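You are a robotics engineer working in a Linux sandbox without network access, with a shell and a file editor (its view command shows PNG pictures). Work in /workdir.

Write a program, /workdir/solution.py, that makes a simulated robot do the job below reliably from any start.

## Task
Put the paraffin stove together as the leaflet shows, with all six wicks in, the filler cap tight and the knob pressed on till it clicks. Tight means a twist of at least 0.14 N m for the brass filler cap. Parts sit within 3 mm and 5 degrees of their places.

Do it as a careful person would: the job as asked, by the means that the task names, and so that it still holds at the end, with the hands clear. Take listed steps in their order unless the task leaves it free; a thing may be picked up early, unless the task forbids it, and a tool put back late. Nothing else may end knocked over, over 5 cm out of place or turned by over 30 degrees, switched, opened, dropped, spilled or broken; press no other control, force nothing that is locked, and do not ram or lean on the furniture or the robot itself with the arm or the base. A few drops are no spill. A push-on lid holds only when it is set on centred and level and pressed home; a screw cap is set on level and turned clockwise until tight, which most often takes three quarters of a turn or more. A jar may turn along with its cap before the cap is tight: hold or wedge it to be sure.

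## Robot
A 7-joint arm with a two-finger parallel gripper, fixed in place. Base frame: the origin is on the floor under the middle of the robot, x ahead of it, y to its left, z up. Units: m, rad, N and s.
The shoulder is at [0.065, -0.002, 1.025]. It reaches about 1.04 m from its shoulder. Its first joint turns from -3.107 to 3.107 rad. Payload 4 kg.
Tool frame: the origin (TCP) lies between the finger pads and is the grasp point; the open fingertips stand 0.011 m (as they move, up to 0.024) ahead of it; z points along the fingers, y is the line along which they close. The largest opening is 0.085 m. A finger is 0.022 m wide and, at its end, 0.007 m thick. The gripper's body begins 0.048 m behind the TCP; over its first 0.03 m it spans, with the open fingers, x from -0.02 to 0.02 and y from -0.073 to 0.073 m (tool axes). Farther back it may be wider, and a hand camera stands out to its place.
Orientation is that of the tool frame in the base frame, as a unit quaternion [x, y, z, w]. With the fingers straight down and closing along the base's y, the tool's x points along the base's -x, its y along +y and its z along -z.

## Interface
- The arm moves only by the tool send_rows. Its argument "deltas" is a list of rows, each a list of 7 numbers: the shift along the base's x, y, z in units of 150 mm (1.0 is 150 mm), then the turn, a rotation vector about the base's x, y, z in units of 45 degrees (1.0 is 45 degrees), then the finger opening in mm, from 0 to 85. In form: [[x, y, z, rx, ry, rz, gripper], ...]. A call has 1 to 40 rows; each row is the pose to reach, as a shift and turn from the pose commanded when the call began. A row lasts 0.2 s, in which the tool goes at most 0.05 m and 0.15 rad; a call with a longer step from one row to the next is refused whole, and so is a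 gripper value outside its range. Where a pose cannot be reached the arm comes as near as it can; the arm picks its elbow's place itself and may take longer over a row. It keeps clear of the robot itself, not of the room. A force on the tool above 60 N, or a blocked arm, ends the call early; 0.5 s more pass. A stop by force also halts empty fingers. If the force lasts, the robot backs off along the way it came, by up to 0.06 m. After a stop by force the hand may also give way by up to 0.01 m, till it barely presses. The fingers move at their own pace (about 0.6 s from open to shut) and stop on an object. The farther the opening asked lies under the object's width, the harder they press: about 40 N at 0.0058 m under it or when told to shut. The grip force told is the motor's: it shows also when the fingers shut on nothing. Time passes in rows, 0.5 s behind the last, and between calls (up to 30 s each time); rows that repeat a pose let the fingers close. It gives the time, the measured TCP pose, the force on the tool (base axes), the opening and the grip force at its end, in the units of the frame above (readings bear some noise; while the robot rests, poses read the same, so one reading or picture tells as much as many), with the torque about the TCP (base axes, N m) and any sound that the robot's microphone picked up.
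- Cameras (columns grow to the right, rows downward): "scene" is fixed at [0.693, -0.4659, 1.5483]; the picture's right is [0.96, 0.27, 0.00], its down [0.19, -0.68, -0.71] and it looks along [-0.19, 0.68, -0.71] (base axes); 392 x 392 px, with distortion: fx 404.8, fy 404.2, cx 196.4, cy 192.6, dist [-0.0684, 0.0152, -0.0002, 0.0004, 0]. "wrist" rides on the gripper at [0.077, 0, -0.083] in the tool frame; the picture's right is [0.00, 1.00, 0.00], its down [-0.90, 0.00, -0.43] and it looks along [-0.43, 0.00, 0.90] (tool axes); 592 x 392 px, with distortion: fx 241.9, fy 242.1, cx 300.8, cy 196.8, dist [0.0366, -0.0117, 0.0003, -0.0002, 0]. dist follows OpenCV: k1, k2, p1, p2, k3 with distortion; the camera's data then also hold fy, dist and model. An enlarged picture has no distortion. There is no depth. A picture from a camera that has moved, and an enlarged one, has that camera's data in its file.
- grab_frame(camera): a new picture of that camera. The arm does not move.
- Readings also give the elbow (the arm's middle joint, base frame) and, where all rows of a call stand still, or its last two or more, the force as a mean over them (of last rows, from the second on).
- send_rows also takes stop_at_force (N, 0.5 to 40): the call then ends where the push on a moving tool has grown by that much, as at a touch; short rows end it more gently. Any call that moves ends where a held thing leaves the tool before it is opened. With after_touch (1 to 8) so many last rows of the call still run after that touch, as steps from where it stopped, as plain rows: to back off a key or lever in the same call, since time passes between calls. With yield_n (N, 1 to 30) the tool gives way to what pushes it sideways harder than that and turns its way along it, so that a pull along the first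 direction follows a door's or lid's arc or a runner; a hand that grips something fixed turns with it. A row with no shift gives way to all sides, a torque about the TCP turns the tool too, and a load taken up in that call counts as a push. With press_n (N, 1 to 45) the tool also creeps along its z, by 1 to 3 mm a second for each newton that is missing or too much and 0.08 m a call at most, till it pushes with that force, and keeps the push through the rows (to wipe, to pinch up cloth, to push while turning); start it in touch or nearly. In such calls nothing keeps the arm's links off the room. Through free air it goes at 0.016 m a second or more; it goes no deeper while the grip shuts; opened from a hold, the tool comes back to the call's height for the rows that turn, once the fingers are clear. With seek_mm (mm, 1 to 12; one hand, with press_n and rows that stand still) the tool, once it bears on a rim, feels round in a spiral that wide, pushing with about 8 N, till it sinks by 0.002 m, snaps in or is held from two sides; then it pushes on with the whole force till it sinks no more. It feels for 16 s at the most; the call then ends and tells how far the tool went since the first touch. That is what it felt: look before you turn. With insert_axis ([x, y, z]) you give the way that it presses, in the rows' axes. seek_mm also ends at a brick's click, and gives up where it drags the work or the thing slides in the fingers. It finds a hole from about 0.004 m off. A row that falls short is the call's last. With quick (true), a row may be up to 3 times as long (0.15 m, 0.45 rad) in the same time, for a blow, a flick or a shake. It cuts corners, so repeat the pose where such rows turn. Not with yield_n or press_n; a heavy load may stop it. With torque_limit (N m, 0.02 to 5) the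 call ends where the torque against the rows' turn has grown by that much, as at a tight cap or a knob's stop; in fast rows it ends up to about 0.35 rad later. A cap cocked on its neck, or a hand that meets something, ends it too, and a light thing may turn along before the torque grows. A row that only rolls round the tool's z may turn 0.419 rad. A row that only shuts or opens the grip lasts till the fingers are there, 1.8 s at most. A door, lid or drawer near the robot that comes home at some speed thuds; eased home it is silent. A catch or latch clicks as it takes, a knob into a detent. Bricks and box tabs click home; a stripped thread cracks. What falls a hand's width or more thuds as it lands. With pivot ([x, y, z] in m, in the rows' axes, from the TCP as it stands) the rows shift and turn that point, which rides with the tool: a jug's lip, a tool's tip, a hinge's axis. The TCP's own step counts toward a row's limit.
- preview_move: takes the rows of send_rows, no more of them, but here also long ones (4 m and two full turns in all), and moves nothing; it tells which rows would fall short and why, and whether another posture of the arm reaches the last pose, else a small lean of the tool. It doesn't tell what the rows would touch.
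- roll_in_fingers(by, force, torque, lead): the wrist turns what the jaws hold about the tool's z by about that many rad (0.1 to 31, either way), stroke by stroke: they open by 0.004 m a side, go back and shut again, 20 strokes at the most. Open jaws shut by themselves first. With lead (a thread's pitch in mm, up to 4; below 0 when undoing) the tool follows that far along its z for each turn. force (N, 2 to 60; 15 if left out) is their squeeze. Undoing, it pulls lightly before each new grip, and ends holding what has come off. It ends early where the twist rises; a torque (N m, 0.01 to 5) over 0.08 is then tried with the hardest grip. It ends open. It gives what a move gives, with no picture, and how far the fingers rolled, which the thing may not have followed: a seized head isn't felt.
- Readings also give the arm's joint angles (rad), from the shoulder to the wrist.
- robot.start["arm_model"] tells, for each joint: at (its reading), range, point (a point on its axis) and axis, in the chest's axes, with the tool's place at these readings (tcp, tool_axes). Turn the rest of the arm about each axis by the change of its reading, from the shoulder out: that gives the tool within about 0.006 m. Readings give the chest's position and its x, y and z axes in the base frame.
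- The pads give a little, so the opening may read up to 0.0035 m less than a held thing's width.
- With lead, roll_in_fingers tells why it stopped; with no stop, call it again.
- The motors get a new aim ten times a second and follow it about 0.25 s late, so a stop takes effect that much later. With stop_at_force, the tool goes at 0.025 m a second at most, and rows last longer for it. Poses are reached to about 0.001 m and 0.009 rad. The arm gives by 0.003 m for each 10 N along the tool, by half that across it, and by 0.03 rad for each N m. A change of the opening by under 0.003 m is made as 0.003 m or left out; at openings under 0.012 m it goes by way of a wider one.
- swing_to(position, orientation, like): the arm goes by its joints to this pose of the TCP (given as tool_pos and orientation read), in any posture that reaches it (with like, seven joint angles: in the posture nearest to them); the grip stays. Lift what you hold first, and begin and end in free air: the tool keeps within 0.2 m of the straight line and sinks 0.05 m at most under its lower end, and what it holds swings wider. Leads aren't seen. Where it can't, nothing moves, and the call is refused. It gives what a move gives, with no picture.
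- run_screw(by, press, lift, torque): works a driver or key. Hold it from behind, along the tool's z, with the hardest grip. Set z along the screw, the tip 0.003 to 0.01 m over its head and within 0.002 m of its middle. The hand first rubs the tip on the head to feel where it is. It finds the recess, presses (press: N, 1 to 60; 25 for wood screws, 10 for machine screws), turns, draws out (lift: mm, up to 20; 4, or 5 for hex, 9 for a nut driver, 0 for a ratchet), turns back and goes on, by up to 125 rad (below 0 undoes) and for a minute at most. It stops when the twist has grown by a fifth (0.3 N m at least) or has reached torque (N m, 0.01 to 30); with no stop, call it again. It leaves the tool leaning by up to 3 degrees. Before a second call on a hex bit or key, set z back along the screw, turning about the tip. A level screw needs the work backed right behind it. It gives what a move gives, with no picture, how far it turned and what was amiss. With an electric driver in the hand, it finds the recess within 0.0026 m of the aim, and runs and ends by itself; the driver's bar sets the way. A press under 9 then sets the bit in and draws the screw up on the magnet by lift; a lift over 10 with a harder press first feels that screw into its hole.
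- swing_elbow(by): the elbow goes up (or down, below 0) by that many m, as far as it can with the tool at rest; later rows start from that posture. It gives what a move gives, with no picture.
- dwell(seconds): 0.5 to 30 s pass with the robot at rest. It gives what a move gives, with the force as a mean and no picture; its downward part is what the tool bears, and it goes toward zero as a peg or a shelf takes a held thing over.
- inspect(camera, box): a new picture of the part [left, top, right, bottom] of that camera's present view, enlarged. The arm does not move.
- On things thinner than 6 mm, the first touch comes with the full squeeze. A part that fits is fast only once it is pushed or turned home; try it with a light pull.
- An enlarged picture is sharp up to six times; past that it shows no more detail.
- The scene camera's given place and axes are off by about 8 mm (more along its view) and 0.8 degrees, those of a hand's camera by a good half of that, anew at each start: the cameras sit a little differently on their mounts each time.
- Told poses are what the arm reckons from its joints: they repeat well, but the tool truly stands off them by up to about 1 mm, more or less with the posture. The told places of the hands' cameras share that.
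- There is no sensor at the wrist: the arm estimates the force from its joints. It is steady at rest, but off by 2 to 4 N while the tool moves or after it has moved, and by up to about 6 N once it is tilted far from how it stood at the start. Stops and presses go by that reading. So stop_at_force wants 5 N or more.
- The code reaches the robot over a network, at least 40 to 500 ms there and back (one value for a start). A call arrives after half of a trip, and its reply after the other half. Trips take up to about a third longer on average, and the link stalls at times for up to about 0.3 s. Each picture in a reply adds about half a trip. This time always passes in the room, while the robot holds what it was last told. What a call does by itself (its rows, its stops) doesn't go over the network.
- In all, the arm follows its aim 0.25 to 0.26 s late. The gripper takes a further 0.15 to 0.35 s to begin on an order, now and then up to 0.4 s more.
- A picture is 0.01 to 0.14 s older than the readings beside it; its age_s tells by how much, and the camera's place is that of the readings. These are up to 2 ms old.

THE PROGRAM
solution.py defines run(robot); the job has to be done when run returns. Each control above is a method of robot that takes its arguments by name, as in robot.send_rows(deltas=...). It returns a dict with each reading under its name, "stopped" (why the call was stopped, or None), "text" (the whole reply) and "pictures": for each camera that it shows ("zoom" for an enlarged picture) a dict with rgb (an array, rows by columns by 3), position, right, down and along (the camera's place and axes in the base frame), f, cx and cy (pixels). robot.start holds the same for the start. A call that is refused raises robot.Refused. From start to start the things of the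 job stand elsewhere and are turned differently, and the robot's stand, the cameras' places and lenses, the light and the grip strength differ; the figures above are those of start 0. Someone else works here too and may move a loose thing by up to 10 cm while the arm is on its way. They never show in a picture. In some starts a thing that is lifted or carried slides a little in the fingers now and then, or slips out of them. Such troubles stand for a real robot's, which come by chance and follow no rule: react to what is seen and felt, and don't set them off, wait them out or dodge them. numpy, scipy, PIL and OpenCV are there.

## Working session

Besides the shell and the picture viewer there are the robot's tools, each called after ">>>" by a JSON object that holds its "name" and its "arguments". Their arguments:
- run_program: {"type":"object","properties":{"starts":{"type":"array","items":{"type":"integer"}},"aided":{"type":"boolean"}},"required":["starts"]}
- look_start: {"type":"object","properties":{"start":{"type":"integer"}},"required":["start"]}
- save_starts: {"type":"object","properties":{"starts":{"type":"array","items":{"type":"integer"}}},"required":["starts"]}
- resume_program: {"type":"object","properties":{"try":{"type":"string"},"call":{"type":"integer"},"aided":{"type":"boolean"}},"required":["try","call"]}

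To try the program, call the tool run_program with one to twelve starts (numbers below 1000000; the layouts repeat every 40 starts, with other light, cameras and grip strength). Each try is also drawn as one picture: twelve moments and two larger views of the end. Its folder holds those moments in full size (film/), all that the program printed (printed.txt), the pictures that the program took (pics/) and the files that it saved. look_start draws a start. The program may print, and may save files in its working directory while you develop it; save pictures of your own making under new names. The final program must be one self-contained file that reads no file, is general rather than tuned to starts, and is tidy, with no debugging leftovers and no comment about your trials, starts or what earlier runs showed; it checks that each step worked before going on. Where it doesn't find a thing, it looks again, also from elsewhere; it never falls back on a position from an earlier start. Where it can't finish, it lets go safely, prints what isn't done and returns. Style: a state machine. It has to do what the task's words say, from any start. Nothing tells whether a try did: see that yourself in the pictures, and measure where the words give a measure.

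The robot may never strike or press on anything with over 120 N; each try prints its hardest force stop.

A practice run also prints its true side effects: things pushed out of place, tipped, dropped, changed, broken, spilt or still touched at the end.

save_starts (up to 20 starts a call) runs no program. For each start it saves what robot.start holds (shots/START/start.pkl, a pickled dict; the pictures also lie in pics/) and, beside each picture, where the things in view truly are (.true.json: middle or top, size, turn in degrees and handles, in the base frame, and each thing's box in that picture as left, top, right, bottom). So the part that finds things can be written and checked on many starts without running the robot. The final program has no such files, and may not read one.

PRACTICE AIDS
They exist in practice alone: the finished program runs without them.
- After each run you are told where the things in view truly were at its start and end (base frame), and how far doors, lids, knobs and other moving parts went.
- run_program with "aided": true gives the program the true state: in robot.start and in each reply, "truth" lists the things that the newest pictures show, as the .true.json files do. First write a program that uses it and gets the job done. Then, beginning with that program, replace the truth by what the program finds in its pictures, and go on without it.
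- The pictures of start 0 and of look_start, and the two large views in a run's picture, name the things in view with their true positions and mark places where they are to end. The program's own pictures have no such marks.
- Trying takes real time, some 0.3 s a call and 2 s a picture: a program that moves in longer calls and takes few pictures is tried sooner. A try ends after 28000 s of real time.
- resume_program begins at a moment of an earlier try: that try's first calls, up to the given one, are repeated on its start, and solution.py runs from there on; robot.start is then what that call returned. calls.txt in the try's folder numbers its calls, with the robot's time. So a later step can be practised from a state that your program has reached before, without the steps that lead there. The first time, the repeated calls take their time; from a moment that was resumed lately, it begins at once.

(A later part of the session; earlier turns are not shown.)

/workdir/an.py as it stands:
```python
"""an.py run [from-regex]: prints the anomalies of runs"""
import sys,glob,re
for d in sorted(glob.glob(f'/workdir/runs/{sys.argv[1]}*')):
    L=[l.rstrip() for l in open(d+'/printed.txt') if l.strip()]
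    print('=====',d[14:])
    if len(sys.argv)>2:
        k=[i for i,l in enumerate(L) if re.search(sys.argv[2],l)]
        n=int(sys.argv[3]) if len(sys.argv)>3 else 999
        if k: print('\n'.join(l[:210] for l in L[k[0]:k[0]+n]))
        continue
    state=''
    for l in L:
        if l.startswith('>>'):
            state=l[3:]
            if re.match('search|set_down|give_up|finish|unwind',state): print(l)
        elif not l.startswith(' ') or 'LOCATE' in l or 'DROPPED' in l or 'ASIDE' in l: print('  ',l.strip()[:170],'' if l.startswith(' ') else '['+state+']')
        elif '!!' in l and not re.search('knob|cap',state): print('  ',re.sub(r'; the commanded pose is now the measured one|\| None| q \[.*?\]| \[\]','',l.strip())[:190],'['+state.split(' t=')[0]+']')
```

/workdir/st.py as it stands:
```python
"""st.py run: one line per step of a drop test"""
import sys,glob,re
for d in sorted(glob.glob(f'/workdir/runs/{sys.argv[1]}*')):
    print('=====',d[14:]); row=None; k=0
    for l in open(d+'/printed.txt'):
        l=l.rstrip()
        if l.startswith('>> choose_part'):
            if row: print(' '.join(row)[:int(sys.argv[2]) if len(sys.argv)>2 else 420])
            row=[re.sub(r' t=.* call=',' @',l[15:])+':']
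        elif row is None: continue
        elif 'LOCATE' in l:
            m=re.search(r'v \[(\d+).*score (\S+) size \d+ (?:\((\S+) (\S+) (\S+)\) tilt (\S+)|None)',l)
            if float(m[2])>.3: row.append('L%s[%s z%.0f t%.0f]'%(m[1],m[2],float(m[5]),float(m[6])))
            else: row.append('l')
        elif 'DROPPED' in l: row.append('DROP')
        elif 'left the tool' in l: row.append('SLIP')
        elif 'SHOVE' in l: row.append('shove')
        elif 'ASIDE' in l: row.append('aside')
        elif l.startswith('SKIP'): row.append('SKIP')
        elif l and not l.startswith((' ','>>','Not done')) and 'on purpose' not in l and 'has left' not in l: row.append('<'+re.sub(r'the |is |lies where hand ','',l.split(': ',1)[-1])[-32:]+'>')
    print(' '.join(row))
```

```bash
cd /workdir && python st.py 031 2>&1 | grep -A20 "start177" | head -24; python st.py 031 2>&1 | grep -A20 "start178" | head -22; python an.py 031_start177 '>>|!!' 60 | cut -c1-200 | head -60
```

```text
===== 031_start177
knob @38:
filler cap @70:
wick @100:
wick @122:
wick @144:
wick @170:
wick @192:
wick @219: <wick not seen on its seat> L115[0.46 z57 t3]
inner sleeve @288:
outer sleeve @310:
chimney @331: SLIP L154[0.65 z0 t0]
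leg @381:
leg @407:
leg @434:
top ring @460:
pan support @484:
 @506: <The stove complete.>
===== 031_start178
knob @37:
filler cap @85:
===== 031_start178
knob @37:
filler cap @85:
wick @115:
wick @137:
wick @159:
wick @181:
wick @203:
wick @226:
inner sleeve @248:
outer sleeve @270:
chimney @292:
leg @313:
leg @336:
leg @359:
top ring @381:
pan support @405:
 @427: <The stove complete.>
===== 031_start179
knob @36:
filler cap @69:
===== 031_start177
>> find_tank knob t=0 cpu=0 call=0
>> survey knob t=38 cpu=6 call=19
>> choose_part knob t=89 cpu=98 call=38
>> approach knob t=89 cpu=98 call=38
      grip cost 0.82 (15, 0, 0, 1) rel 22 pitch 15 roll 0 crowd 0.2 open 14 (745.9 -81.8 0.0) tilt 0.0 dir 0 yaw 0.0
      measure_loose v [20] score 0.63 (749.2 -82.5 0.0) tilt 0.0 dir 0 yaw 0.0
      measure_loose v [21] score 0.64 (749.5 -82.7 0.0) tilt 0.0 dir 0 yaw 0.0
>> take_hold knob t=100 cpu=98 call=42
>> carry knob t=105 cpu=98 call=45
      setting cost 0.02 seat rel 1 pitch 15 roll 0 (627.2 299.8 89.4) tilt 0.0 dir -14 yaw 14.7
      measure_held v [22] 0.64/18 0.60/16 0.70/22  change [ 0.7  0.2 -0. ] 0.2deg w 27.6
>> line_up knob t=116 cpu=100 call=49
      measure_held v [23] 0.64/18 0.58/15 0.67/20  change [ 0.8  0.3 -0. ] 0.2deg w 27.6
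      measure_stove v [24, 25] scores 0.72 (547.3 322.0 0.0) tilt 0.0 dir 0 yaw -45.4 | T-e [ 1.  -0.2 -0.2] tilt 0 yaw -45.0
      measure_held v [26] 0.71/21 0.71/21 0.75/22  change [ 0.6  0.1 -0. ] 0.5deg w 27.6
      measure_stove v [27, 28] scores 0.71 (547.7 321.8 0.0) tilt 0.0 dir 0 yaw -45.4 | T-e [ 0.6 -0.  -0.2] tilt 0 yaw -45.0
>> lower knob t=119 cpu=102 call=56
>> let_go knob t=123 cpu=102 call=57
      measure_seated v [29] 0.69/26 0.70/27 score 0.69 off [-0.4 -0.1  0. ] tilt 0.2 yaw -0.0
>> press_knob knob t=126 cpu=102 call=60
   !!  | snap | F [-2.6  0.8 31.7] w 0.0 tcp [627.9 299.7 869. ] q [ 0.5  0.9 -0.   1.   0.   1.2 -0.8] []
>> choose_part filler cap t=141 cpu=102 call=70
>> approach filler cap t=141 cpu=102 call=70
      grip cost 0.22 (10, 0, 0, 0) rel 4 pitch 10 roll 0 crowd 0.0 open 14 (710.6 -42.8 0.0) tilt 0.0 dir 0 yaw 0.0
      measure_loose v [30] score 0.73 (713.4 -44.1 0.0) tilt 0.0 dir 0 yaw 0.0 | T-e [ 2.1  0.1 -0.7] tilt 0 yaw -51.0
      measure_loose v [31] score 0.75 (713.8 -43.9 0.0) tilt 0.0 dir 0 yaw 0.0 | T-e [ 1.6 -0.1 -0.7] tilt 0 yaw -51.0
>> take_hold filler cap t=147 cpu=103 call=74
>> carry filler cap t=153 cpu=103 call=77
      setting cost 0.02 seat rel -2 pitch 10 roll -0 (487.9 262.8 92.0) tilt 0.0 dir -4 yaw 29.6
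      measure_held v [32] 0.64/22 0.69/24 0.66/22  change [ 0.5  0.2 -0. ] 0.3deg w 32.0 | T-e [ 1.  -0.2 -1.4] tilt 0 yaw -29.0
>> line_up filler cap t=162 cpu=104 call=81
      measure_held v [33] 0.62/23 0.56/18 0.66/24  change [ 0.2  0.2 -0. ] 0.0deg w 32.0 | T-e [ 0.8 -0.2 -0.8] tilt 0 yaw -22.0
      measure_stove v [34, 35] scores 0.78 (547.0 321.2 0.0) tilt 0.0 dir 0 yaw -45.5 | T-e [ 1.3  0.6 -0.2] tilt 0 yaw -45.0
      measure_held v [36] 0.69/24 0.62/21 0.69/24  change [ 0.6  0.2 -0. ] 0.5deg w 32.0 | T-e [ 0.5  0.5 -1.2] tilt 0 yaw -21.0
      measure_stove v [37, 38] scores 0.80 (547.2 321.0 0.0) tilt 0.0 dir 0 yaw -45.5 | T-e [ 1.   0.7 -0.2] tilt 0 yaw -45.0
>> lower filler cap t=166 cpu=106 call=88
>> let_go filler cap t=169 cpu=106 call=89
      measure_seated v [39] 0.79/33 0.76/32 score 0.79 off [ 0.3 -0.2 -0. ] tilt 0.2 yaw 0.0 | T-e [0.8 0.3 0.3] tilt 0 yaw -22.0
>> tighten_cap filler cap t=173 cpu=107 call=92
   !! the twist at the wrist rose to the torque asked for | None | F [1.3 2.7 1. ] w 47.2 tcp [486.8 263.4 857. ] q [ 0.8  0.7  0.4  1.6 -0.3  0.9 -1.8] ['fingers rolled: 12.252', 'strokes: 6']
      measure_stove v [40] scores 0.75 (546.3 321.9 0.0) tilt 0.0 dir 0 yaw -45.8 | T-e [ 1.9 -0.1 -0.2] tilt 0 yaw -45.0
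      measure_seated v [41] 0.74/32 0.78/34 score 0.74 off [-0.  -0.3 -3.9] tilt 0.1 yaw 0.0 | T-e [2.3 0.2 0.2] tilt 0 yaw -20.0
>> choose_part wick t=240 cpu=107 call=100
>> approach wick t=240 cpu=107 call=100
      grip cost 1.07 (10, 0, 0, 0) rel 11 pitch 10 roll 0 crowd 0.2 open 14 (350.0 323.3 5.0) tilt 0.0 dir 0 yaw 135.0
      measure_loose v [42] score 0.75 (351.4 323.9 5.0) tilt 0.0 dir 0 yaw 135.0 | T-e [ 1.4  0.2 -0.2] tilt 0 yaw -45.0
      measure_loose v [43] score 0.78 (352.7 324.4 5.0) tilt 0.0 dir 0 yaw 135.0 | T-e [ 0.1 -0.2 -0.2] tilt 0 yaw -45.0
>> take_hold wick t=252 cpu=109 call=104
>> carry wick t=257 cpu=109 call=107
      setting cost 0.37 seat rel -3 pitch 10 roll -0 (578.3 330.0 62.0) tilt 0.0 dir -49 yaw 104.2
      measure_held v [44] 0.53/15 0.51/15 0.45/13  change [ 0.6  0.5 -0. ] 0.5deg w 9.6 | T-e [-0.2 -0.5 -0.9] tilt 1 yaw -47.0
>> line_up wick t=266 cpu=111 call=111
      measure_held v [45] 0.77/24 0.76/24 0.79/26  change [ 0.4  0.3 -0. ] 0.3deg w 9.6 | T-e [ 0.7  0.1 -0.5] tilt 1 yaw -76.0
      measure_stove v [46, 47] scores 0.74 (545.9 322.3 0.0) tilt 0.0 dir 0 yaw -45.7 | T-e [ 2.3 -0.5 -0.2] tilt 0 yaw -45.0
      measure_held v [48] 0.80/25 0.80/25 0.80/27  change [ 0.1  0.1 -0. ] 0.4deg w 9.6 | T-e [0.7 0.2 0.5] tilt 1 yaw -76.0
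      measure_stove v [49, 50] scores 0.72 (546.4 322.2 0.0) tilt 0.0 dir 0 yaw -45.7 | T-e [ 1.9 -0.5 -0.2] tilt 0 yaw -45.0
>> lower wick t=271 cpu=113 call=118
>> let_go wick t=275 cpu=113 call=119
      measure_seated v [51] 0.60/9 0.66/11 score 0.60 off [ 0.1 -0.7 -0. ] tilt 0.3 yaw -0.0 | T-e [ 0.5  0.4 -0.2] tilt 0 yaw -75.0
```

```bash
cd /workdir && cat src/a_head.py src/b_geom.py src/c_shapes.py
```

```text
"""Puts the paraffin stove together in the leaflet's order.

Every part has a model of its edges and colours. The wrist camera finds the parts with these models, measures each
one again just before it is gripped and once more in the hand, and checks it on its seat. A state machine takes one
part after the other through find, pick, carry, seat, fasten and check.

Poses are 4 x 4 matrices in the base frame. Lengths are in metres, those in the tables of shapes in millimetres.
"""
import re
from collections import namedtuple
from functools import cached_property
from itertools import product

import cv2
import numpy as np
from scipy import ndimage
from scipy.spatial.transform import Rotation

MM = 0.001
DEG = np.pi / 180
UP = np.array([0.0, 0.0, 1.0])
SHOULDER = np.array([0.065, -0.002, 1.025])


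# ---------------------------------------------------------------- geometry

def norm(v):
    return np.linalg.norm(v, axis=-1)


def unit(v):
    v = np.asarray(v, float)
    return v / np.maximum(norm(v), 1e-12)[..., None]


def wrap(angle, period=2 * np.pi):
    return (angle + period / 2) % period - period / 2


def compass(angle):
    """Level unit vectors at these angles from the x axis."""
    return np.stack([np.cos(angle), np.sin(angle), np.zeros_like(angle, float)], -1)


def bearing(v):
    return float(np.arctan2(v[1], v[0]))


def angle_between(a, b):
    return float(np.arctan2(norm(np.cross(a, b)), np.dot(a, b)))


def flat_distance(a, b):
    return float(np.hypot(a[0] - b[0], a[1] - b[1]))


def at_height(point, z):
    return np.array([point[0], point[1], z], float)


def frame(origin=(0, 0, 0), rotvec=(0, 0, 0)):
    pose = np.eye(4)
    pose[:3, :3] = cv2.Rodrigues(np.array(rotvec, float))[0]
    pose[:3, 3] = origin
    return pose


def frames(shifts, rotvecs=None):
    poses = np.tile(np.eye(4), (len(shifts), 1, 1))
    poses[:, :3, 3] = shifts
    if rotvecs is not None:
        poses[:, :3, :3] = Rotation.from_rotvec(rotvecs).as_matrix()
    return poses


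def spin(angle):
    return frame(rotvec=UP * angle)


def origin(pose):
    return pose[:3, 3].copy()


def axis(pose):
    return pose[:3, 2].copy()


def yaw(pose):
    return bearing(pose[:3, 0])


def rotvec_of(pose):
    return Rotation.from_matrix(pose[:3, :3]).as_rotvec()


def inverse(pose):
    return np.linalg.inv(pose)


def apply(pose, points):
    return np.asarray(points) @ pose[:3, :3].T + pose[:3, 3]


def moved(pose, shift):
    pose = pose.copy()
    pose[:3, 3] += shift
    return pose


def turned(pose, rotvec, pivot):
    return frame(pivot, rotvec) @ frame(-np.asarray(pivot)) @ pose


def swing(a, b):
    """The rotation vector of the shortest turn from direction a to direction b."""
    return unit(np.cross(a, b)) * angle_between(a, b)


def grid(half, step, u=(1, 0, 0), v=(0, 1, 0)):
    """Shifts that fill a square in the plane of u and v."""
    ticks = np.arange(-round(half / step), round(half / step) + 1) * step
    return (ticks[:, None, None] * np.array(u) + ticks[None, :, None] * np.array(v)).reshape(-1, 3)


def tilt_of(pose):
    return angle_between(axis(pose), UP)


def hand_down(point, heading, pitch=0.0):
    """The tool at a point, fingers down, its camera toward heading; pitch swings the fingers to the camera's side."""
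    return frame(point, UP * heading) @ frame(rotvec=(np.pi, 0, 0)) @ frame(rotvec=(0, pitch, 0))


def heading_of(tool):
    return bearing(tool[:3, 1]) + np.pi / 2


def pitch_of(tool):
    return float(np.arctan2(tool[2, 0], -tool[2, 2]))


def azimuth_of(point):
    return bearing(point - SHOULDER)


def rod_coordinates(points, rods):
    """For each point and each rod: the distance along the rod's axis from its foot, and the offset from the axis."""
    offset = np.asarray(points)[..., None, :] - rods[:, 0:3]
    along = (offset * rods[:, 3:6]).sum(-1)
    return along, offset - along[..., None] * rods[:, 3:6]


def place_rods(pose, rods):
    """Rods are hollow cylinders, one to a row: foot (3), direction (3), length, inner radius, outer radius."""
    return np.hstack([apply(pose, rods[:, 0:3]), rods[:, 3:6] @ pose[:3, :3].T, rods[:, 6:]])


def rod_distances(points, rods):
    """How far each point is from each rod; below zero inside it."""
    along, offset = rod_coordinates(points, rods)
    radius = norm(offset)
    across = np.maximum(radius - rods[:, 8], np.where(rods[:, 7] > 0, rods[:, 7] - radius, -1))
    beyond = np.maximum(-along, along - rods[:, 6])
    return np.hypot(np.maximum(across, 0), np.maximum(beyond, 0)) + np.minimum(np.maximum(across, beyond), 0)


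def columns_over(rods):
    """Upright columns that cover these rods, one to a row: x, y, radius, top."""
    columns = []
    for rod in rods:
        slant = norm(rod[3:5])
        lower, upper = sorted([rod[0:3], rod[0:3] + rod[3:6] * rod[6]], key=lambda end: end[2])
        for x, y, z in np.linspace(upper, lower, round(slant * rod[6] / max(rod[8], 8 * MM)) + 1):
            columns.append([x, y, rod[8], z + rod[8] * slant])
    return np.reshape(columns, (-1, 4))


def behind_rods(points, eye, rods):
    """Whether the line from each point to the eye runs through one of the rods."""
    along, offset = rod_coordinates(points, rods)
    eye_along, eye_offset = rod_coordinates(eye, rods)
    rise, run = eye_along - along + 1e-12, eye_offset - offset
    ends = np.stack([-along / rise, (rods[:, 6] - along) / rise])
    first, last = np.maximum(ends.min(0), 0), np.minimum(ends.max(0), 1)
    speed = (run * run).sum(-1) + 1e-12
    nearest = -(offset * run).sum(-1) / speed
    miss = (offset * offset).sum(-1) - nearest ** 2 * speed

    def share_within(radius):
        half = np.sqrt(np.maximum(radius ** 2 - miss, 0) / speed)
        return np.maximum(np.minimum(last, nearest + half) - np.maximum(first, nearest - half), 0)

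    inside = share_within(rods[:, 8] - 0.2 * MM) - share_within(rods[:, 7])
    return (inside * norm(eye - points)[:, None] > 1.5 * MM).any(1)


def behind_boxes(points, eye, boxes):
    """Whether the line from each point to the eye runs through one of the boxes, given as pairs of corners."""
    ends = (boxes - points[:, None, None]) / (eye - points + 1e-12)[:, None, None]
    return (np.maximum(ends.min(2).max(-1), 0) < np.minimum(ends.max(2).min(-1), 1)).any(1)


# ---------------------------------------------------------------- what the things look like

COLOURS = {
    "red": lambda r, g, b: (r > 2.2 * g + 8) & (r > 2.2 * b + 8),
    "brass": lambda r, g, b: (r > 1.15 * g) & (r < 2.2 * g) & (r > 2.4 * b + 8),
    "green": lambda r, g, b: (g > 1.45 * r + 3) & (g > 1.15 * b),
    "wood": lambda r, g, b: (r > 1.02 * g) & (g > 1.15 * b) & (r < 4 * b) & (r > 90),
    "pale": lambda r, g, b: (b > 0.5 * r) & (r > 0.97 * b) & (g < 1.15 * r) & (r > 55),
    "black": lambda r, g, b: (r < 55) & (g < 45) & (b < 45) & (g < 1.3 * r + 4),
    "dull": lambda r, g, b: (r < 2 * b + 5) & (b < r + 2) & (g < 1.05 * r + 2) & (g > 0.7 * r) & (r > 20) & (r < 170),
    "drab": lambda r, g, b: (r < 1.9 * b + 10) & (b < 1.4 * r + 10) & (g < 1.25 * r + 8) & (g > 0.65 * r - 8),
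    "grey": lambda r, g, b: (r < 1.5 * b + 10) & (b < 1.4 * r + 10) & (g < 1.25 * r + 8) & (g > 0.7 * r - 8),
}
COLOURS.update({"not " + name: lambda r, g, b, test=COLOURS[name]: ~test(r, g, b) for name in ("red", "brass", "wood")})
EDGE_BINS = 8

# An edge's cue is the mix of red, green and blue that is stronger inside the edge than outside it.
ANY, LIGHT, RED, GREEN = np.zeros(3), unit([1, 1, 1]), np.array([1, 0, 0]), np.array([0, 1, 0])
REDDER, GREENER, WARMER = unit([1, -1, 0]), unit([-1, 1, 0]), unit([1, 0, -1])


def circle(count):
    return compass((np.arange(count) + 0.5) * 2 * np.pi / count)


def marks_round(radius):
    """The directions in which a circle of this radius (mm) is sampled."""
    return circle(int(np.clip(8 * np.sqrt(radius), 12, 60)))


def layer_of(colour):
    return EDGE_BINS + list(COLOURS).index(colour)


class Shape:
    """The edges, colours and solids of a rigid thing. Its z runs up its axis from its foot."""

    def __init__(self, dark=False):
        self.dark = dark                    # whether only its outline shows
        self.edges = np.zeros((0, 12))      # point, tangent, outward direction, cue
        self.sides = np.zeros((0, 5))       # radius, height, cue of points on the outline of a round side
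        self.paints = np.zeros((0, 4))      # point, layer of its colour
        self.halos = []                     # radius, layer of a colour that shows all round the thing
        self.rods = np.zeros((0, 9))
        self._surfaces = {}

    def _add_edges(self, points, tangents, outward, cue):
        rows = np.hstack(np.broadcast_arrays(points * MM, tangents, outward, cue))
        self.edges = np.vstack([self.edges, rows])
        return self

    def rim(self, radius, z, cue=ANY, at=0):
        out = marks_round(radius)
        return self._add_edges(at + out * radius + UP * z, np.cross(UP, out), out, cue)

    def line(self, a, b, outward, cue=ANY, spacing=7):
        along = np.subtract(b, a)
        return self._add_edges(np.linspace(a, b, int(norm(along) / spacing) + 2), unit(along), unit(outward), cue)

    def side(self, radius, bottom, top, cue=ANY):
        heights = np.linspace(bottom, top, int(1.5 * np.sqrt(top - bottom)) + 1)
        self.sides = np.vstack([self.sides] + [[radius * MM, z * MM, *cue] for z in heights])
        return self

    def dab(self, colour, *points):
        self.paints = np.vstack([self.paints, np.c_[np.multiply(points, MM), np.full(len(points), layer_of(colour))]])
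        return self

    def paint(self, colour, radius, *heights, at=0):
        return self.dab(colour, *[at + out * radius + UP * z for z in heights for out in marks_round(radius)[::2]])

    def halo(self, colour, radius):
        self.halos.append((radius * MM, layer_of(colour)))
        return self

    def rod(self, a, b, inner, outer):
        along = np.subtract(b, a)
        row = [*np.multiply(a, MM), *unit(along), norm(along) * MM, inner * MM, outer * MM]
        self.rods = np.vstack([self.rods, row])
        return self

    def tube(self, inner, outer, bottom, top, at=0):
        return self.rod(at + UP * bottom, at + UP * top, inner, outer)

    def include(self, other, pose):
        """Adds the rims, colours and solids of another shape at a pose."""
        turn = pose[:3, :3].T
        edges = other.edges
        self.edges = np.vstack([self.edges, np.c_[apply(pose, edges[:, 0:3]), edges[:, 3:6] @ turn,
                                                  edges[:, 6:9] @ turn, edges[:, 9:12]]])
        self.paints = np.vstack([self.paints, np.c_[apply(pose, other.paints[:, :3]), other.paints[:, 3]]])
        self.rods = np.vstack([self.rods, place_rods(pose, other.rods)])

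    def edges_from(self, eye):
        """All edges as they appear from a point in the shape's own frame."""
        rows = [self.edges]
        radius, z, cue = self.sides[:, 0:1], self.sides[:, 1:2], self.sides[:, 2:]
        aside = np.arccos(np.minimum(radius[:, 0] / max(norm(eye[:2]), 1e-6), 1))
        for sign in (-1, 1):
            out = compass(bearing(eye) + sign * aside)
            rows.append(np.hstack(np.broadcast_arrays(out * radius + UP * z, UP, out, cue))[aside > 0.5])
        return np.vstack(rows)

    def halos_from(self, eye):
        """The colour marks round the shape as it appears from a point in its own frame."""
        ring = apply(frame(rotvec=swing(UP, eye - self.middle)), circle(24))
        marks = [np.c_[self.middle + ring * radius, np.full(len(ring), layer)] for radius, layer in self.halos]
        return np.reshape(marks, (-1, 4))

    def surface(self, spacing):
        """Points on the sides and ends of the solids, at most this far apart."""
        if spacing not in self._surfaces:
            points = []
            for rod in self.rods:
                length, inner, outer = rod[6:9]
                rings = [(outer, z) for z in np.linspace(0, length, int(length / spacing) + 2)]
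                rings += product(np.arange(outer - spacing, inner, -spacing), (0, length))
                own = [circle(int(2 * np.pi * radius / spacing) + 6) * radius + UP * z for radius, z in rings]
                points.append(apply(frame(rod[0:3], swing(UP, rod[3:6])), np.vstack(own)))
            self._surfaces[spacing] = np.vstack(points)
        return self._surfaces[spacing]

    def underside(self, pose, spacing):
        """The lowest points of the shape at a pose, about this far apart."""
        points = apply(pose, self.surface(spacing))
        points = points[points[:, 2].argsort()]
        return points[np.unique(np.round(points[:, :2] / spacing) @ (1000, 1), return_index=True)[1]]

    def flipped(self, pose):
        """The pose turned end for end."""
        return pose @ turned(np.eye(4), (np.pi, 0, 0), self.middle)

    def apart(self, pose, other):
        """How far any point of the shape has to go from one pose to the other."""
        return norm(apply(pose, self.skin) - apply(other, self.skin)).max()

    @property
    def skin(self):
        return self.surface(30 * MM)

    @cached_property
    def middle(self):
        return (self.skin.min(0) + self.skin.max(0)) / 2

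    @cached_property
    def extent(self):
        return norm(self.skin - self.middle).max()


DECK = 85
TUBES = [33 * compass(angle * DEG) for angle in range(0, 360, 60)]
SOCKETS = [82 * compass(angle * DEG) for angle in (90, 210, 330)]
NECK = 84 * compass(-90 * DEG)
SPINDLE = 84 * compass(30 * DEG)
RACK_HOLES = [np.array([x, y, 5.0]) for x in range(-84, 85, 42) for y in (-22, 22)]


def strips_shape():
    """The pale strips on the sides of the wide open fingers, in the tool's frame."""
    shape = Shape()
    for side in (1, -1):
        for y, outward in ((44.2 * side, -side), (49.55 * side, side)):
            shape.line((11, y, -23), (11, y, 6), (0, outward, 0), LIGHT, 2.5)
        shape.line((11, 45.4 * side, -26.1), (11, 48.4 * side, -26.1), -UP, LIGHT, 0.5)
        shape.rod((0, 47 * side, -26), (0, 47 * side, 9), 0, 3)
    return shape


def tank_shape():
    shape = Shape().tube(0, 104, 0, 48).tube(0, 95, 48, 56).tube(0, 78, 56, 60)
    shape.tube(0, 24.5, 56, DECK).tube(0, 16.4, DECK, 92).tube(41.1, 61.5, 56, DECK).tube(47.7, 52.4, DECK, 92)
    shape.tube(0, 3, 56, 99, SPINDLE).tube(0, 7, 56, 87, SPINDLE).tube(0, 11, 56, 100, NECK)
    shape.rim(16.4, 92).rim(41.1, DECK, -LIGHT).rim(52.4, 92).rim(61.5, DECK, REDDER)
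    shape.rim(104.1, 48, GREENER).rim(8.7, 100, -RED, NECK).rim(11, 100, RED, NECK)
    shape.paint("green", 72, 62).paint("green", 92, 57).paint("brass", 10, 100, at=NECK)
    for at in TUBES:
        shape.rim(8.56, DECK, RED, at).tube(5.3, 8.56, 56, DECK, at)
    for at in SOCKETS:
        shape.rim(7.96, DECK, -GREEN, at).rim(10.6, DECK, GREEN, at).tube(6.3, 10.6, 56, DECK, at)
    return shape


def rack_shape():
    shape = Shape()
    for sign in (-1, 1):
        shape.line((-98, 40 * sign, 22), (98, 40 * sign, 22), (0, sign, 0))
        shape.line((100.5 * sign, -38, 22), (100.5 * sign, 38, 22), (sign, 0, 0))
        for y in (7.5 * sign, 22 * sign, 29 * sign):
            shape.rod((-100, y, 11), (100, y, 11), 0, 11)
    for x, y in product(range(-63, 64, 42), (-28, 0, 28)):
        shape.dab("wood", (x, y, 22))
    for x, y in [*product((-80, -30, 30, 80), (-53, 53)), *product((-113, 113), (-20, 20))]:
        shape.dab("not wood", (x, y, 0))
    return shape


def knob_shape():
    shape = Shape().tube(0, 13.9, 0, 16.5).tube(0, 12.4, 16.5, 18)
    shape.rim(13.9, 16.5, RED).rim(13.9, 0, REDDER).rim(4, 0, -RED).side(14.2, 2, 15, REDDER)
    return shape.paint("red", 10, 0, 18).paint("red", 4, 18).paint("red", 14, 8).halo("not red", 19.5)


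def cap_shape():
    shape = Shape().tube(0, 15.8, 0, 15.8).tube(0, 14.8, 15.8, 17)
    shape.rim(16, 16, RED).rim(15.8, -0.5, WARMER).rim(12, 0, -RED).side(16, 2, 14, WARMER)
    shape.paint("brass", 12, 17).paint("brass", 5, 17).paint("brass", 16, 8).paint("brass", 14.5, 0)
    return shape.halo("not brass", 21)


def wick_shape():
    shape = Shape().tube(0, 5, 3, 52).tube(0, 4, 0, 54)
    shape.rim(4, 54.2).rim(4.95, 16.6).rim(5, 3.8).side(4.75, 19, 51).side(4.85, 5, 15)
    return shape.paint("pale", 2.5, 54).paint("pale", 5, 28, 38, 48).paint("brass", 5, 5, 9, 13)


def inner_shape():
    shape = Shape().tube(0, 23, 0, 59).tube(0, 22, 59, 60)
    shape.rim(21.9, 60.2).rim(23, 58).rim(22.9, 0).rim(20, 0).side(23, 4, 56)
    return shape.paint("dull", 17, 60).paint("dull", 8, 60).paint("grey", 23, 20, 40)


def outer_shape():
    shape = Shape().tube(41.5, 44.4, 0, 70)
    shape.rim(41.5, 70).rim(44.4, 70).rim(41.5, 0).rim(44.4, 0).side(44.4, 4, 66)
    return shape.paint("drab", 43, 0, 70)


def chimney_shape():
    shape = Shape().tube(56.1, 59, 0, 95)
    shape.rim(56.1, 95, -GREEN).rim(59, 95).rim(56.1, 0, -GREENER).rim(59, 0, GREENER).side(59, 4, 91, GREENER)
    return shape.paint("green", 57.5, 0, 95).paint("green", 59, 45).paint("green", 56, 45)


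def leg_shape():
    shape = Shape().tube(0, 6, 0, 132).tube(0, 9, 132, 135).tube(0, 4, 135, 139).tube(0, 2, 139, 147)
    shape.rim(8.9, 135).rim(8.9, 132).rim(4.1, 135.4).rim(1, 147).rim(6, 1.8).side(5.95, 4, 66).side(5.95, 70, 128)
    for z in range(137, 147):
        shape.side(np.interp(z, (139, 147), (4, 1)), z, z)
    return shape.paint("grey", 6.5, 135).paint("grey", 6, 110)


def ring_shape():
    shape = Shape(dark=True).tube(61.9, 76, 0, 4).tube(88, 104.8, 0, 4).tube(101.4, 104.8, 4, 16.6)
    shape.rim(61.9, 0, LIGHT).rim(61.9, 4, LIGHT).rim(104.8, 16.6, -LIGHT).rim(104.8, 0, -LIGHT)
    for at in SOCKETS:
        shape.rim(4.3, 2, LIGHT, at)
    return shape.paint("black", 70, 0, 4).paint("black", 95, 0, 4)


def pan_shape():
    shape = Shape().tube(52.7, 60, 0, 8.5).tube(52.7, 71, 8.5, 10.6)
    shape.rim(52.7, 10.6).rim(71, 10.6).paint("grey", 62, 10.6)
    for quarter in range(4):
        along, across = compass(quarter * 90 * DEG), compass((quarter + 1) * 90 * DEG)
        shape.rod(UP * 28.5, UP * 28.5 + along * 71, 0, 2.5).rod(UP * 20, UP * 20 + along * 71, 0, 2.5)
        for out in (across, -across):
            shape.line(along * 8 + out * 2.5 + UP * 31, along * 68 + out * 2.5 + UP * 31, out)
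    return shape


# A way to hold a part. The pads close on the point contact (mm), where the part is width (mm) thick. They close along
# the shape's y, and the angle between the fingers and the part's axis lies within leans; or, rolled, along its axis.
# The hand may come slewed (a rotation vector) where the closing jaws turn the part into line. Angles are in degrees.
Hold = namedtuple("Hold", "leans contact width cost slew roll", defaults=(0, (0, 0, 0), 0))


def by_the_sides(leans, width, *heights):
    return [Hold(leans, (0, 0, z), width, 0.5 * rank) for rank, z in enumerate(heights)]


def by_the_ends(length):
    return [Hold((0, 0), (0, 0, length / 2), length, 1, roll=roll) for roll in (90, -90)]


def by_the_wall(leans, radius, z, width, cant=0):
    return [Hold(leans, (0, side * radius, z), width, 0.3 * cant, (-side * cant, 0, 0)) for side in (1, -1)]


class Kind:
    """A kind of thing and how it is handled.

    symmetry: the turn (degrees) about its axis after which it looks the same; 0 if it is round.
    lean: the angle (degrees) between the fingers and its axis that suits it best.
    grip_turn: its holds are as good after any turn about its axis by a multiple of this angle (degrees).
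    tilts: the angles (degrees) between its axis and the vertical at which it rests on a bare table.
    reversible: whether its two ends are alike.
    sure: the score at which a match of it ends a search.
    """

    def __init__(self, name, shape, holds=(), symmetry=0, lean=10, grip_turn=15, tilts=(0, 90, 180), reversible=False,
                 sure=0.58):
        self.name, self.shape, self.holds, self.tilts, self.reversible = name, shape, holds, tilts, reversible
        self.symmetry, self.lean, self.grip_turn, self.sure = symmetry * DEG, lean * DEG, grip_turn * DEG, sure


TANK = Kind("tank", tank_shape(), symmetry=360, tilts=[0])
RACK = Kind("rack", rack_shape(), symmetry=180, tilts=[0])
KNOB = Kind("knob", knob_shape(),
            by_the_sides((0, 120), 27.5, 11) + by_the_sides((125, 180), 27.5, 7) + by_the_ends(18))
CAP = Kind("filler cap", cap_shape(),
           by_the_sides((0, 120), 31.6, 10.5) + by_the_sides((125, 180), 31.6, 6.5) + by_the_ends(17))
WICK = Kind("wick", wick_shape(), lean=15, sure=0.45,
            holds=[*by_the_sides((0, 30), 10, 48), *by_the_sides((35, 130), 10, 42, 50, 28, 8),
                   *by_the_sides((135, 180), 10, 8), *by_the_ends(54)])
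INNER = Kind("inner sleeve", inner_shape(), lean=15,
             holds=[*by_the_sides((0, 30), 45, 46), *by_the_sides((35, 130), 45, 40, 52, 14),
                    *by_the_sides((135, 180), 45, 16), *by_the_ends(60)])
OUTER = Kind("outer sleeve", outer_shape(), by_the_wall((0, 20), 43, 61, 4) + by_the_wall((25, 50), 43, 59, 4),
             tilts=(0, 90), reversible=True)
CHIMNEY = Kind("chimney", chimney_shape(), by_the_wall((0, 50), 57.5, 84, 2.5), tilts=(0, 90), reversible=True)
LEG = Kind("leg", leg_shape(), lean=15, tilts=(0, 88.7), sure=0.55,
           holds=by_the_sides((0, 25), 17.7, 128) + by_the_sides((55, 140), 12, 75, 105, 45, 12))
RING = Kind("top ring", ring_shape(), symmetry=120, lean=0, tilts=[0],
            holds=[*by_the_wall((5, 10), 103.1, 14.4, 2.5),
                   *(hold for cant in (0, 8, 16) for hold in by_the_wall((0, 0), 103.1, 12.5, 2.5, cant))])
PAN = Kind("pan support", pan_shape(), symmetry=90, lean=25, grip_turn=90, tilts=[0],
           holds=[Hold((0, 50), (-out, 0, 20), 6, 0.1 * abs(slew) + 0.03 * (out - 24), (0, 0, slew))
                  for out in (24, 36) for slew in (0, -12, 12, -22, 22)])

# seat: where the part's foot comes to rest (mm, tank's frame). entry: its foot's height where it meets its guide.
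# drop: from how far over its seat it slides home by itself. sink: how far it goes down when it is made fast.
Step = namedtuple("Step", "kind seat entry drop sink", defaults=(0, 0))
STEPS = [
    Step(KNOB, SPINDLE + UP * 89.4, 99, sink=1.1),
    Step(CAP, NECK + UP * 92, 100, sink=4),
    *[Step(WICK, TUBES[k] + UP * 55, 85, drop=21) for k in (1, 2, 0, 3, 5, 4)],
    Step(INNER, UP * DECK, 109),
    Step(OUTER, UP * DECK, 109),
    Step(CHIMNEY, UP * DECK, 106),
    *[Step(LEG, at + UP * 55, 85, drop=14) for at in SOCKETS],
    Step(RING, UP * 190, 202),
    Step(PAN, UP * 185.5, 195),
]
```

```bash
cd /workdir && python - <<'E'
L=open('runs/031_start177/printed.txt').read().split('\n')
i=[k for k,l in enumerate(L) if 'call=219' in l][0]
for l in L[i:i+62]: print(l[:210])
E
```

```text
>> choose_part wick t=416 cpu=137 call=219
>> approach wick t=416 cpu=137 call=219
      grip cost 0.63 (10, 0, 0, 0) rel 6 pitch 10 roll 0 crowd 0.0 open 14 (232.3 441.5 5.0) tilt 0.0 dir 0 yaw 135.0
      measure_loose v [98] score 0.77 (231.8 441.0 5.0) tilt 0.0 dir 0 yaw 135.0 | T-e [ 1.   1.2 -0.2] tilt 0 yaw -45.0
      measure_loose v [99] score 0.77 (232.5 441.7 5.0) tilt 0.0 dir 0 yaw 135.0 | T-e [ 0.3  0.5 -0.2] tilt 0 yaw -45.0
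>> take_hold wick t=424 cpu=139 call=223
>> carry wick t=429 cpu=139 call=226
      setting cost 0.48 seat rel -6 pitch 10 roll -0 (514.4 314.1 62.0) tilt 0.0 dir 102 yaw 89.3
      measure_held v [100] 0.58/18 0.58/18 0.59/18  change [-0.3  0.4 -0. ] 0.5deg w 10.0 | T-e [ 0.6 -0.  -0.6] tilt 0 yaw -74.0
>> line_up wick t=438 cpu=140 call=230
      measure_held v [101] 0.72/24 0.72/23 0.76/24  change [-0.5  0.4 -0. ] 0.7deg w 10.0 | T-e [ 0.  -0.6 -0.2] tilt 0 yaw -90.0
      measure_stove v [102, 103] scores 0.68 (545.8 321.9 0.0) tilt 0.0 dir 0 yaw -45.6 | T-e [ 2.4 -0.2 -0.2] tilt 0 yaw -45.0
      measure_held v [104] 0.79/26 0.79/25 0.77/25  change [-0.6  0.5 -0. ] 0.7deg w 10.0 | T-e [ 0.1 -0.4 -0.3] tilt 1 yaw -90.0
      measure_stove v [105, 106] scores 0.65 (546.1 321.9 0.0) tilt 0.0 dir 0 yaw -45.6 | T-e [ 2.2 -0.2 -0.2] tilt 0 yaw -45.0
      measure_held v [107] 0.78/25 0.77/25 0.77/24  change [-0.7  0.6 -0. ] 0.9deg w 10.0 | T-e [0.2 0.  0.1] tilt 1 yaw -91.0
      measure_stove v [108, 109] scores 0.65 (546.1 322.0 0.0) tilt 0.0 dir 0 yaw -45.6 | T-e [ 2.2 -0.2 -0.2] tilt 0 yaw -45.0
>> lower wick t=445 cpu=144 call=241
>> let_go wick t=450 cpu=144 call=242
      measure_seated v [110] 0.50/6 0.70/15 score 0.70 off [-3.4 -2.   0.8] tilt 4.2 yaw 0.0 | T-e [ 2.5  0.5 -1. ] tilt 0 yaw -90.0
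let_go: the wick is not seen on its seat
>> recover wick t=453 cpu=144 call=245
>> search wick t=459 cpu=144 call=248
      measure_stove v [111] scores 0.68 (544.8 321.5 0.0) tilt 0.0 dir 0 yaw -45.6 | T-e [ 3.5  0.3 -0.2] tilt 0 yaw -45.0
      locate v [112, 113, 114] candidates 4 cpu 153
      confirm v [115, 116, 117] LOCATE wick score 0.46 size 67 (510.3 312.2 57.0) tilt 2.8 dir 19 yaw -45.6 | T-e [ 3.7  0.2 -2.2] tilt 0 yaw -90.0
>> approach wick t=504 cpu=156 call=266
      grip cost 2.04 (5, 0, 0, 0) rel 39 pitch 3 roll -2 crowd 0.7 open 14 (510.3 312.2 57.0) tilt 2.8 dir 19 yaw -45.6
      measure_loose v [118] score 0.45 (511.7 313.8 57.0) tilt 2.8 dir 19 yaw -45.6 | T-e [ 2.2 -1.4 -2.2] tilt 0 yaw -90.0
      measure_loose v [119] score 0.46 (511.8 313.5 57.0) tilt 2.8 dir 19 yaw -45.6 | T-e [ 2.1 -1.1 -2.2] tilt 0 yaw -90.0
>> take_hold wick t=521 cpu=162 call=271
>> carry wick t=526 cpu=162 call=274
      setting cost 0.59 seat rel 40 pitch 5 roll 0 (512.8 313.3 62.0) tilt 0.0 dir -42 yaw -45.6
      measure_held v [120] 0.69/22 0.57/18 0.76/25  change [ 1.6  1.6 -0.1] 2.0deg w 9.6 | T-e [ 0.7 -2.2 -2.4] tilt 0 yaw -90.0
>> line_up wick t=530 cpu=163 call=277
      measure_held v [121] 0.76/25 0.57/18 0.75/25  change [ 1.5  1.5 -0. ] 1.7deg w 9.6 | T-e [ 0.8 -1.3 -2.3] tilt 2 yaw -91.0
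      measure_stove v [122, 123] scores 0.71 (545.6 321.4 0.0) tilt 0.0 dir 0 yaw -45.6 | T-e [ 1.6  0.3 -0.2] tilt 0 yaw -45.0
      measure_held v [124] 0.74/25 0.71/23 0.41/13  change [ 1.2  1.6 -0.1] 1.6deg w 9.6 | T-e [ 0.9 -2.  -2. ] tilt 1 yaw -90.0
      measure_stove v [125, 126] scores 0.69 (545.7 321.6 0.0) tilt 0.0 dir 0 yaw -45.6 | T-e [ 1.6  0.2 -0.2] tilt 0 yaw -45.0
>> lower wick t=535 cpu=166 call=284
>> let_go wick t=539 cpu=166 call=285
      measure_seated v [127] 0.64/9 0.66/10 score 0.64 off [0.1 0.9 0. ] tilt 0.2 yaw -0.0 | T-e [ 1.3 -0.4 -0.2] tilt 0 yaw -92.0
>> choose_part inner sleeve t=542 cpu=166 call=288
>> approach inner sleeve t=542 cpu=166 call=288
      grip cost 0.06 (15, 0, 0, 0) rel -2 pitch 15 roll 0 crowd 0.0 open 14 (630.2 21.5 0.0) tilt 0.0 dir 0 yaw 0.0
      measure_loose v [128] score 0.71 (633.9 20.7 -0.1) tilt 0.0 dir 0 yaw 0.0 | T-e [ 1.1  0.3 -0.1] tilt 0 yaw -44.0
      measure_loose v [129] score 0.75 (633.9 20.8 -0.2) tilt 0.0 dir 0 yaw 0.0 | T-e [ 1.1  0.2 -0. ] tilt 0 yaw -44.0
>> take_hold inner sleeve t=550 cpu=167 call=292
>> carry inner sleeve t=555 cpu=167 call=295
      setting cost 0.03 seat rel -5 pitch 15 roll -0 (545.7 321.6 85.0) tilt 0.0 dir 151 yaw 29.4
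      measure_held v [130] 0.69/44 0.68/44 0.71/47  change [-0.1  0.4 -0. ] 1.0deg w 45.2 | T-e [ 1.  -0.3  0.1] tilt 0 yaw -32.0
>> line_up inner sleeve t=565 cpu=169 call=299
      measure_held v [131] 0.54/32 0.54/33 0.76/49 SLID change [0.2 0.1 3.4] 4.3deg w 44.8 | T-e [0.3 0.3 1.2] tilt 3 yaw -15.0
      measure_stove v [132, 133] scores 0.64 (545.5 321.5 0.0) tilt 0.0 dir 0 yaw -45.5 | T-e [ 1.7  0.3 -0.2] tilt 0 yaw -45.0
      measure_held v [134] 0.77/51 0.76/49 0.76/50  change [-0.1  0.3 -0. ] 0.3deg w 45.2 | T-e [1.3 0.3 0.8] tilt 1 yaw -15.0
      measure_stove v [135, 136] scores 0.64 (545.5 321.7 0.0) tilt 0.0 dir 0 yaw -45.5 | T-e [ 1.7  0.1 -0.2] tilt 0 yaw -45.0
>> lower inner sleeve t=568 cpu=171 call=306
>> let_go inner sleeve t=573 cpu=171 call=307
      measure_seated v [137] 0.79/64 0.77/54 score 0.79 off [-0.2 -0.2 -0. ] tilt 0.6 yaw -0.0 | T-e [ 1.3 -0.5 -0.2] tilt 0 yaw -16.0
>> choose_part outer sleeve t=576 cpu=172 call=310
>> approach outer sleeve t=576 cpu=172 call=310
      grip cost 1.51 (10, 0, 0, 0) rel -4 pitch 10 roll 0 crowd 0.0 open 14 (579.7 125.0 0.0) tilt 0.0 dir 0 yaw 0.0
      measure_loose v [138] score 0.67 (582.0 125.4 -0.1) tilt 0.0 dir 0 yaw 0.0 | T-e [ 2.5 -1.4 -0.1] tilt 0 yaw -45.0
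```

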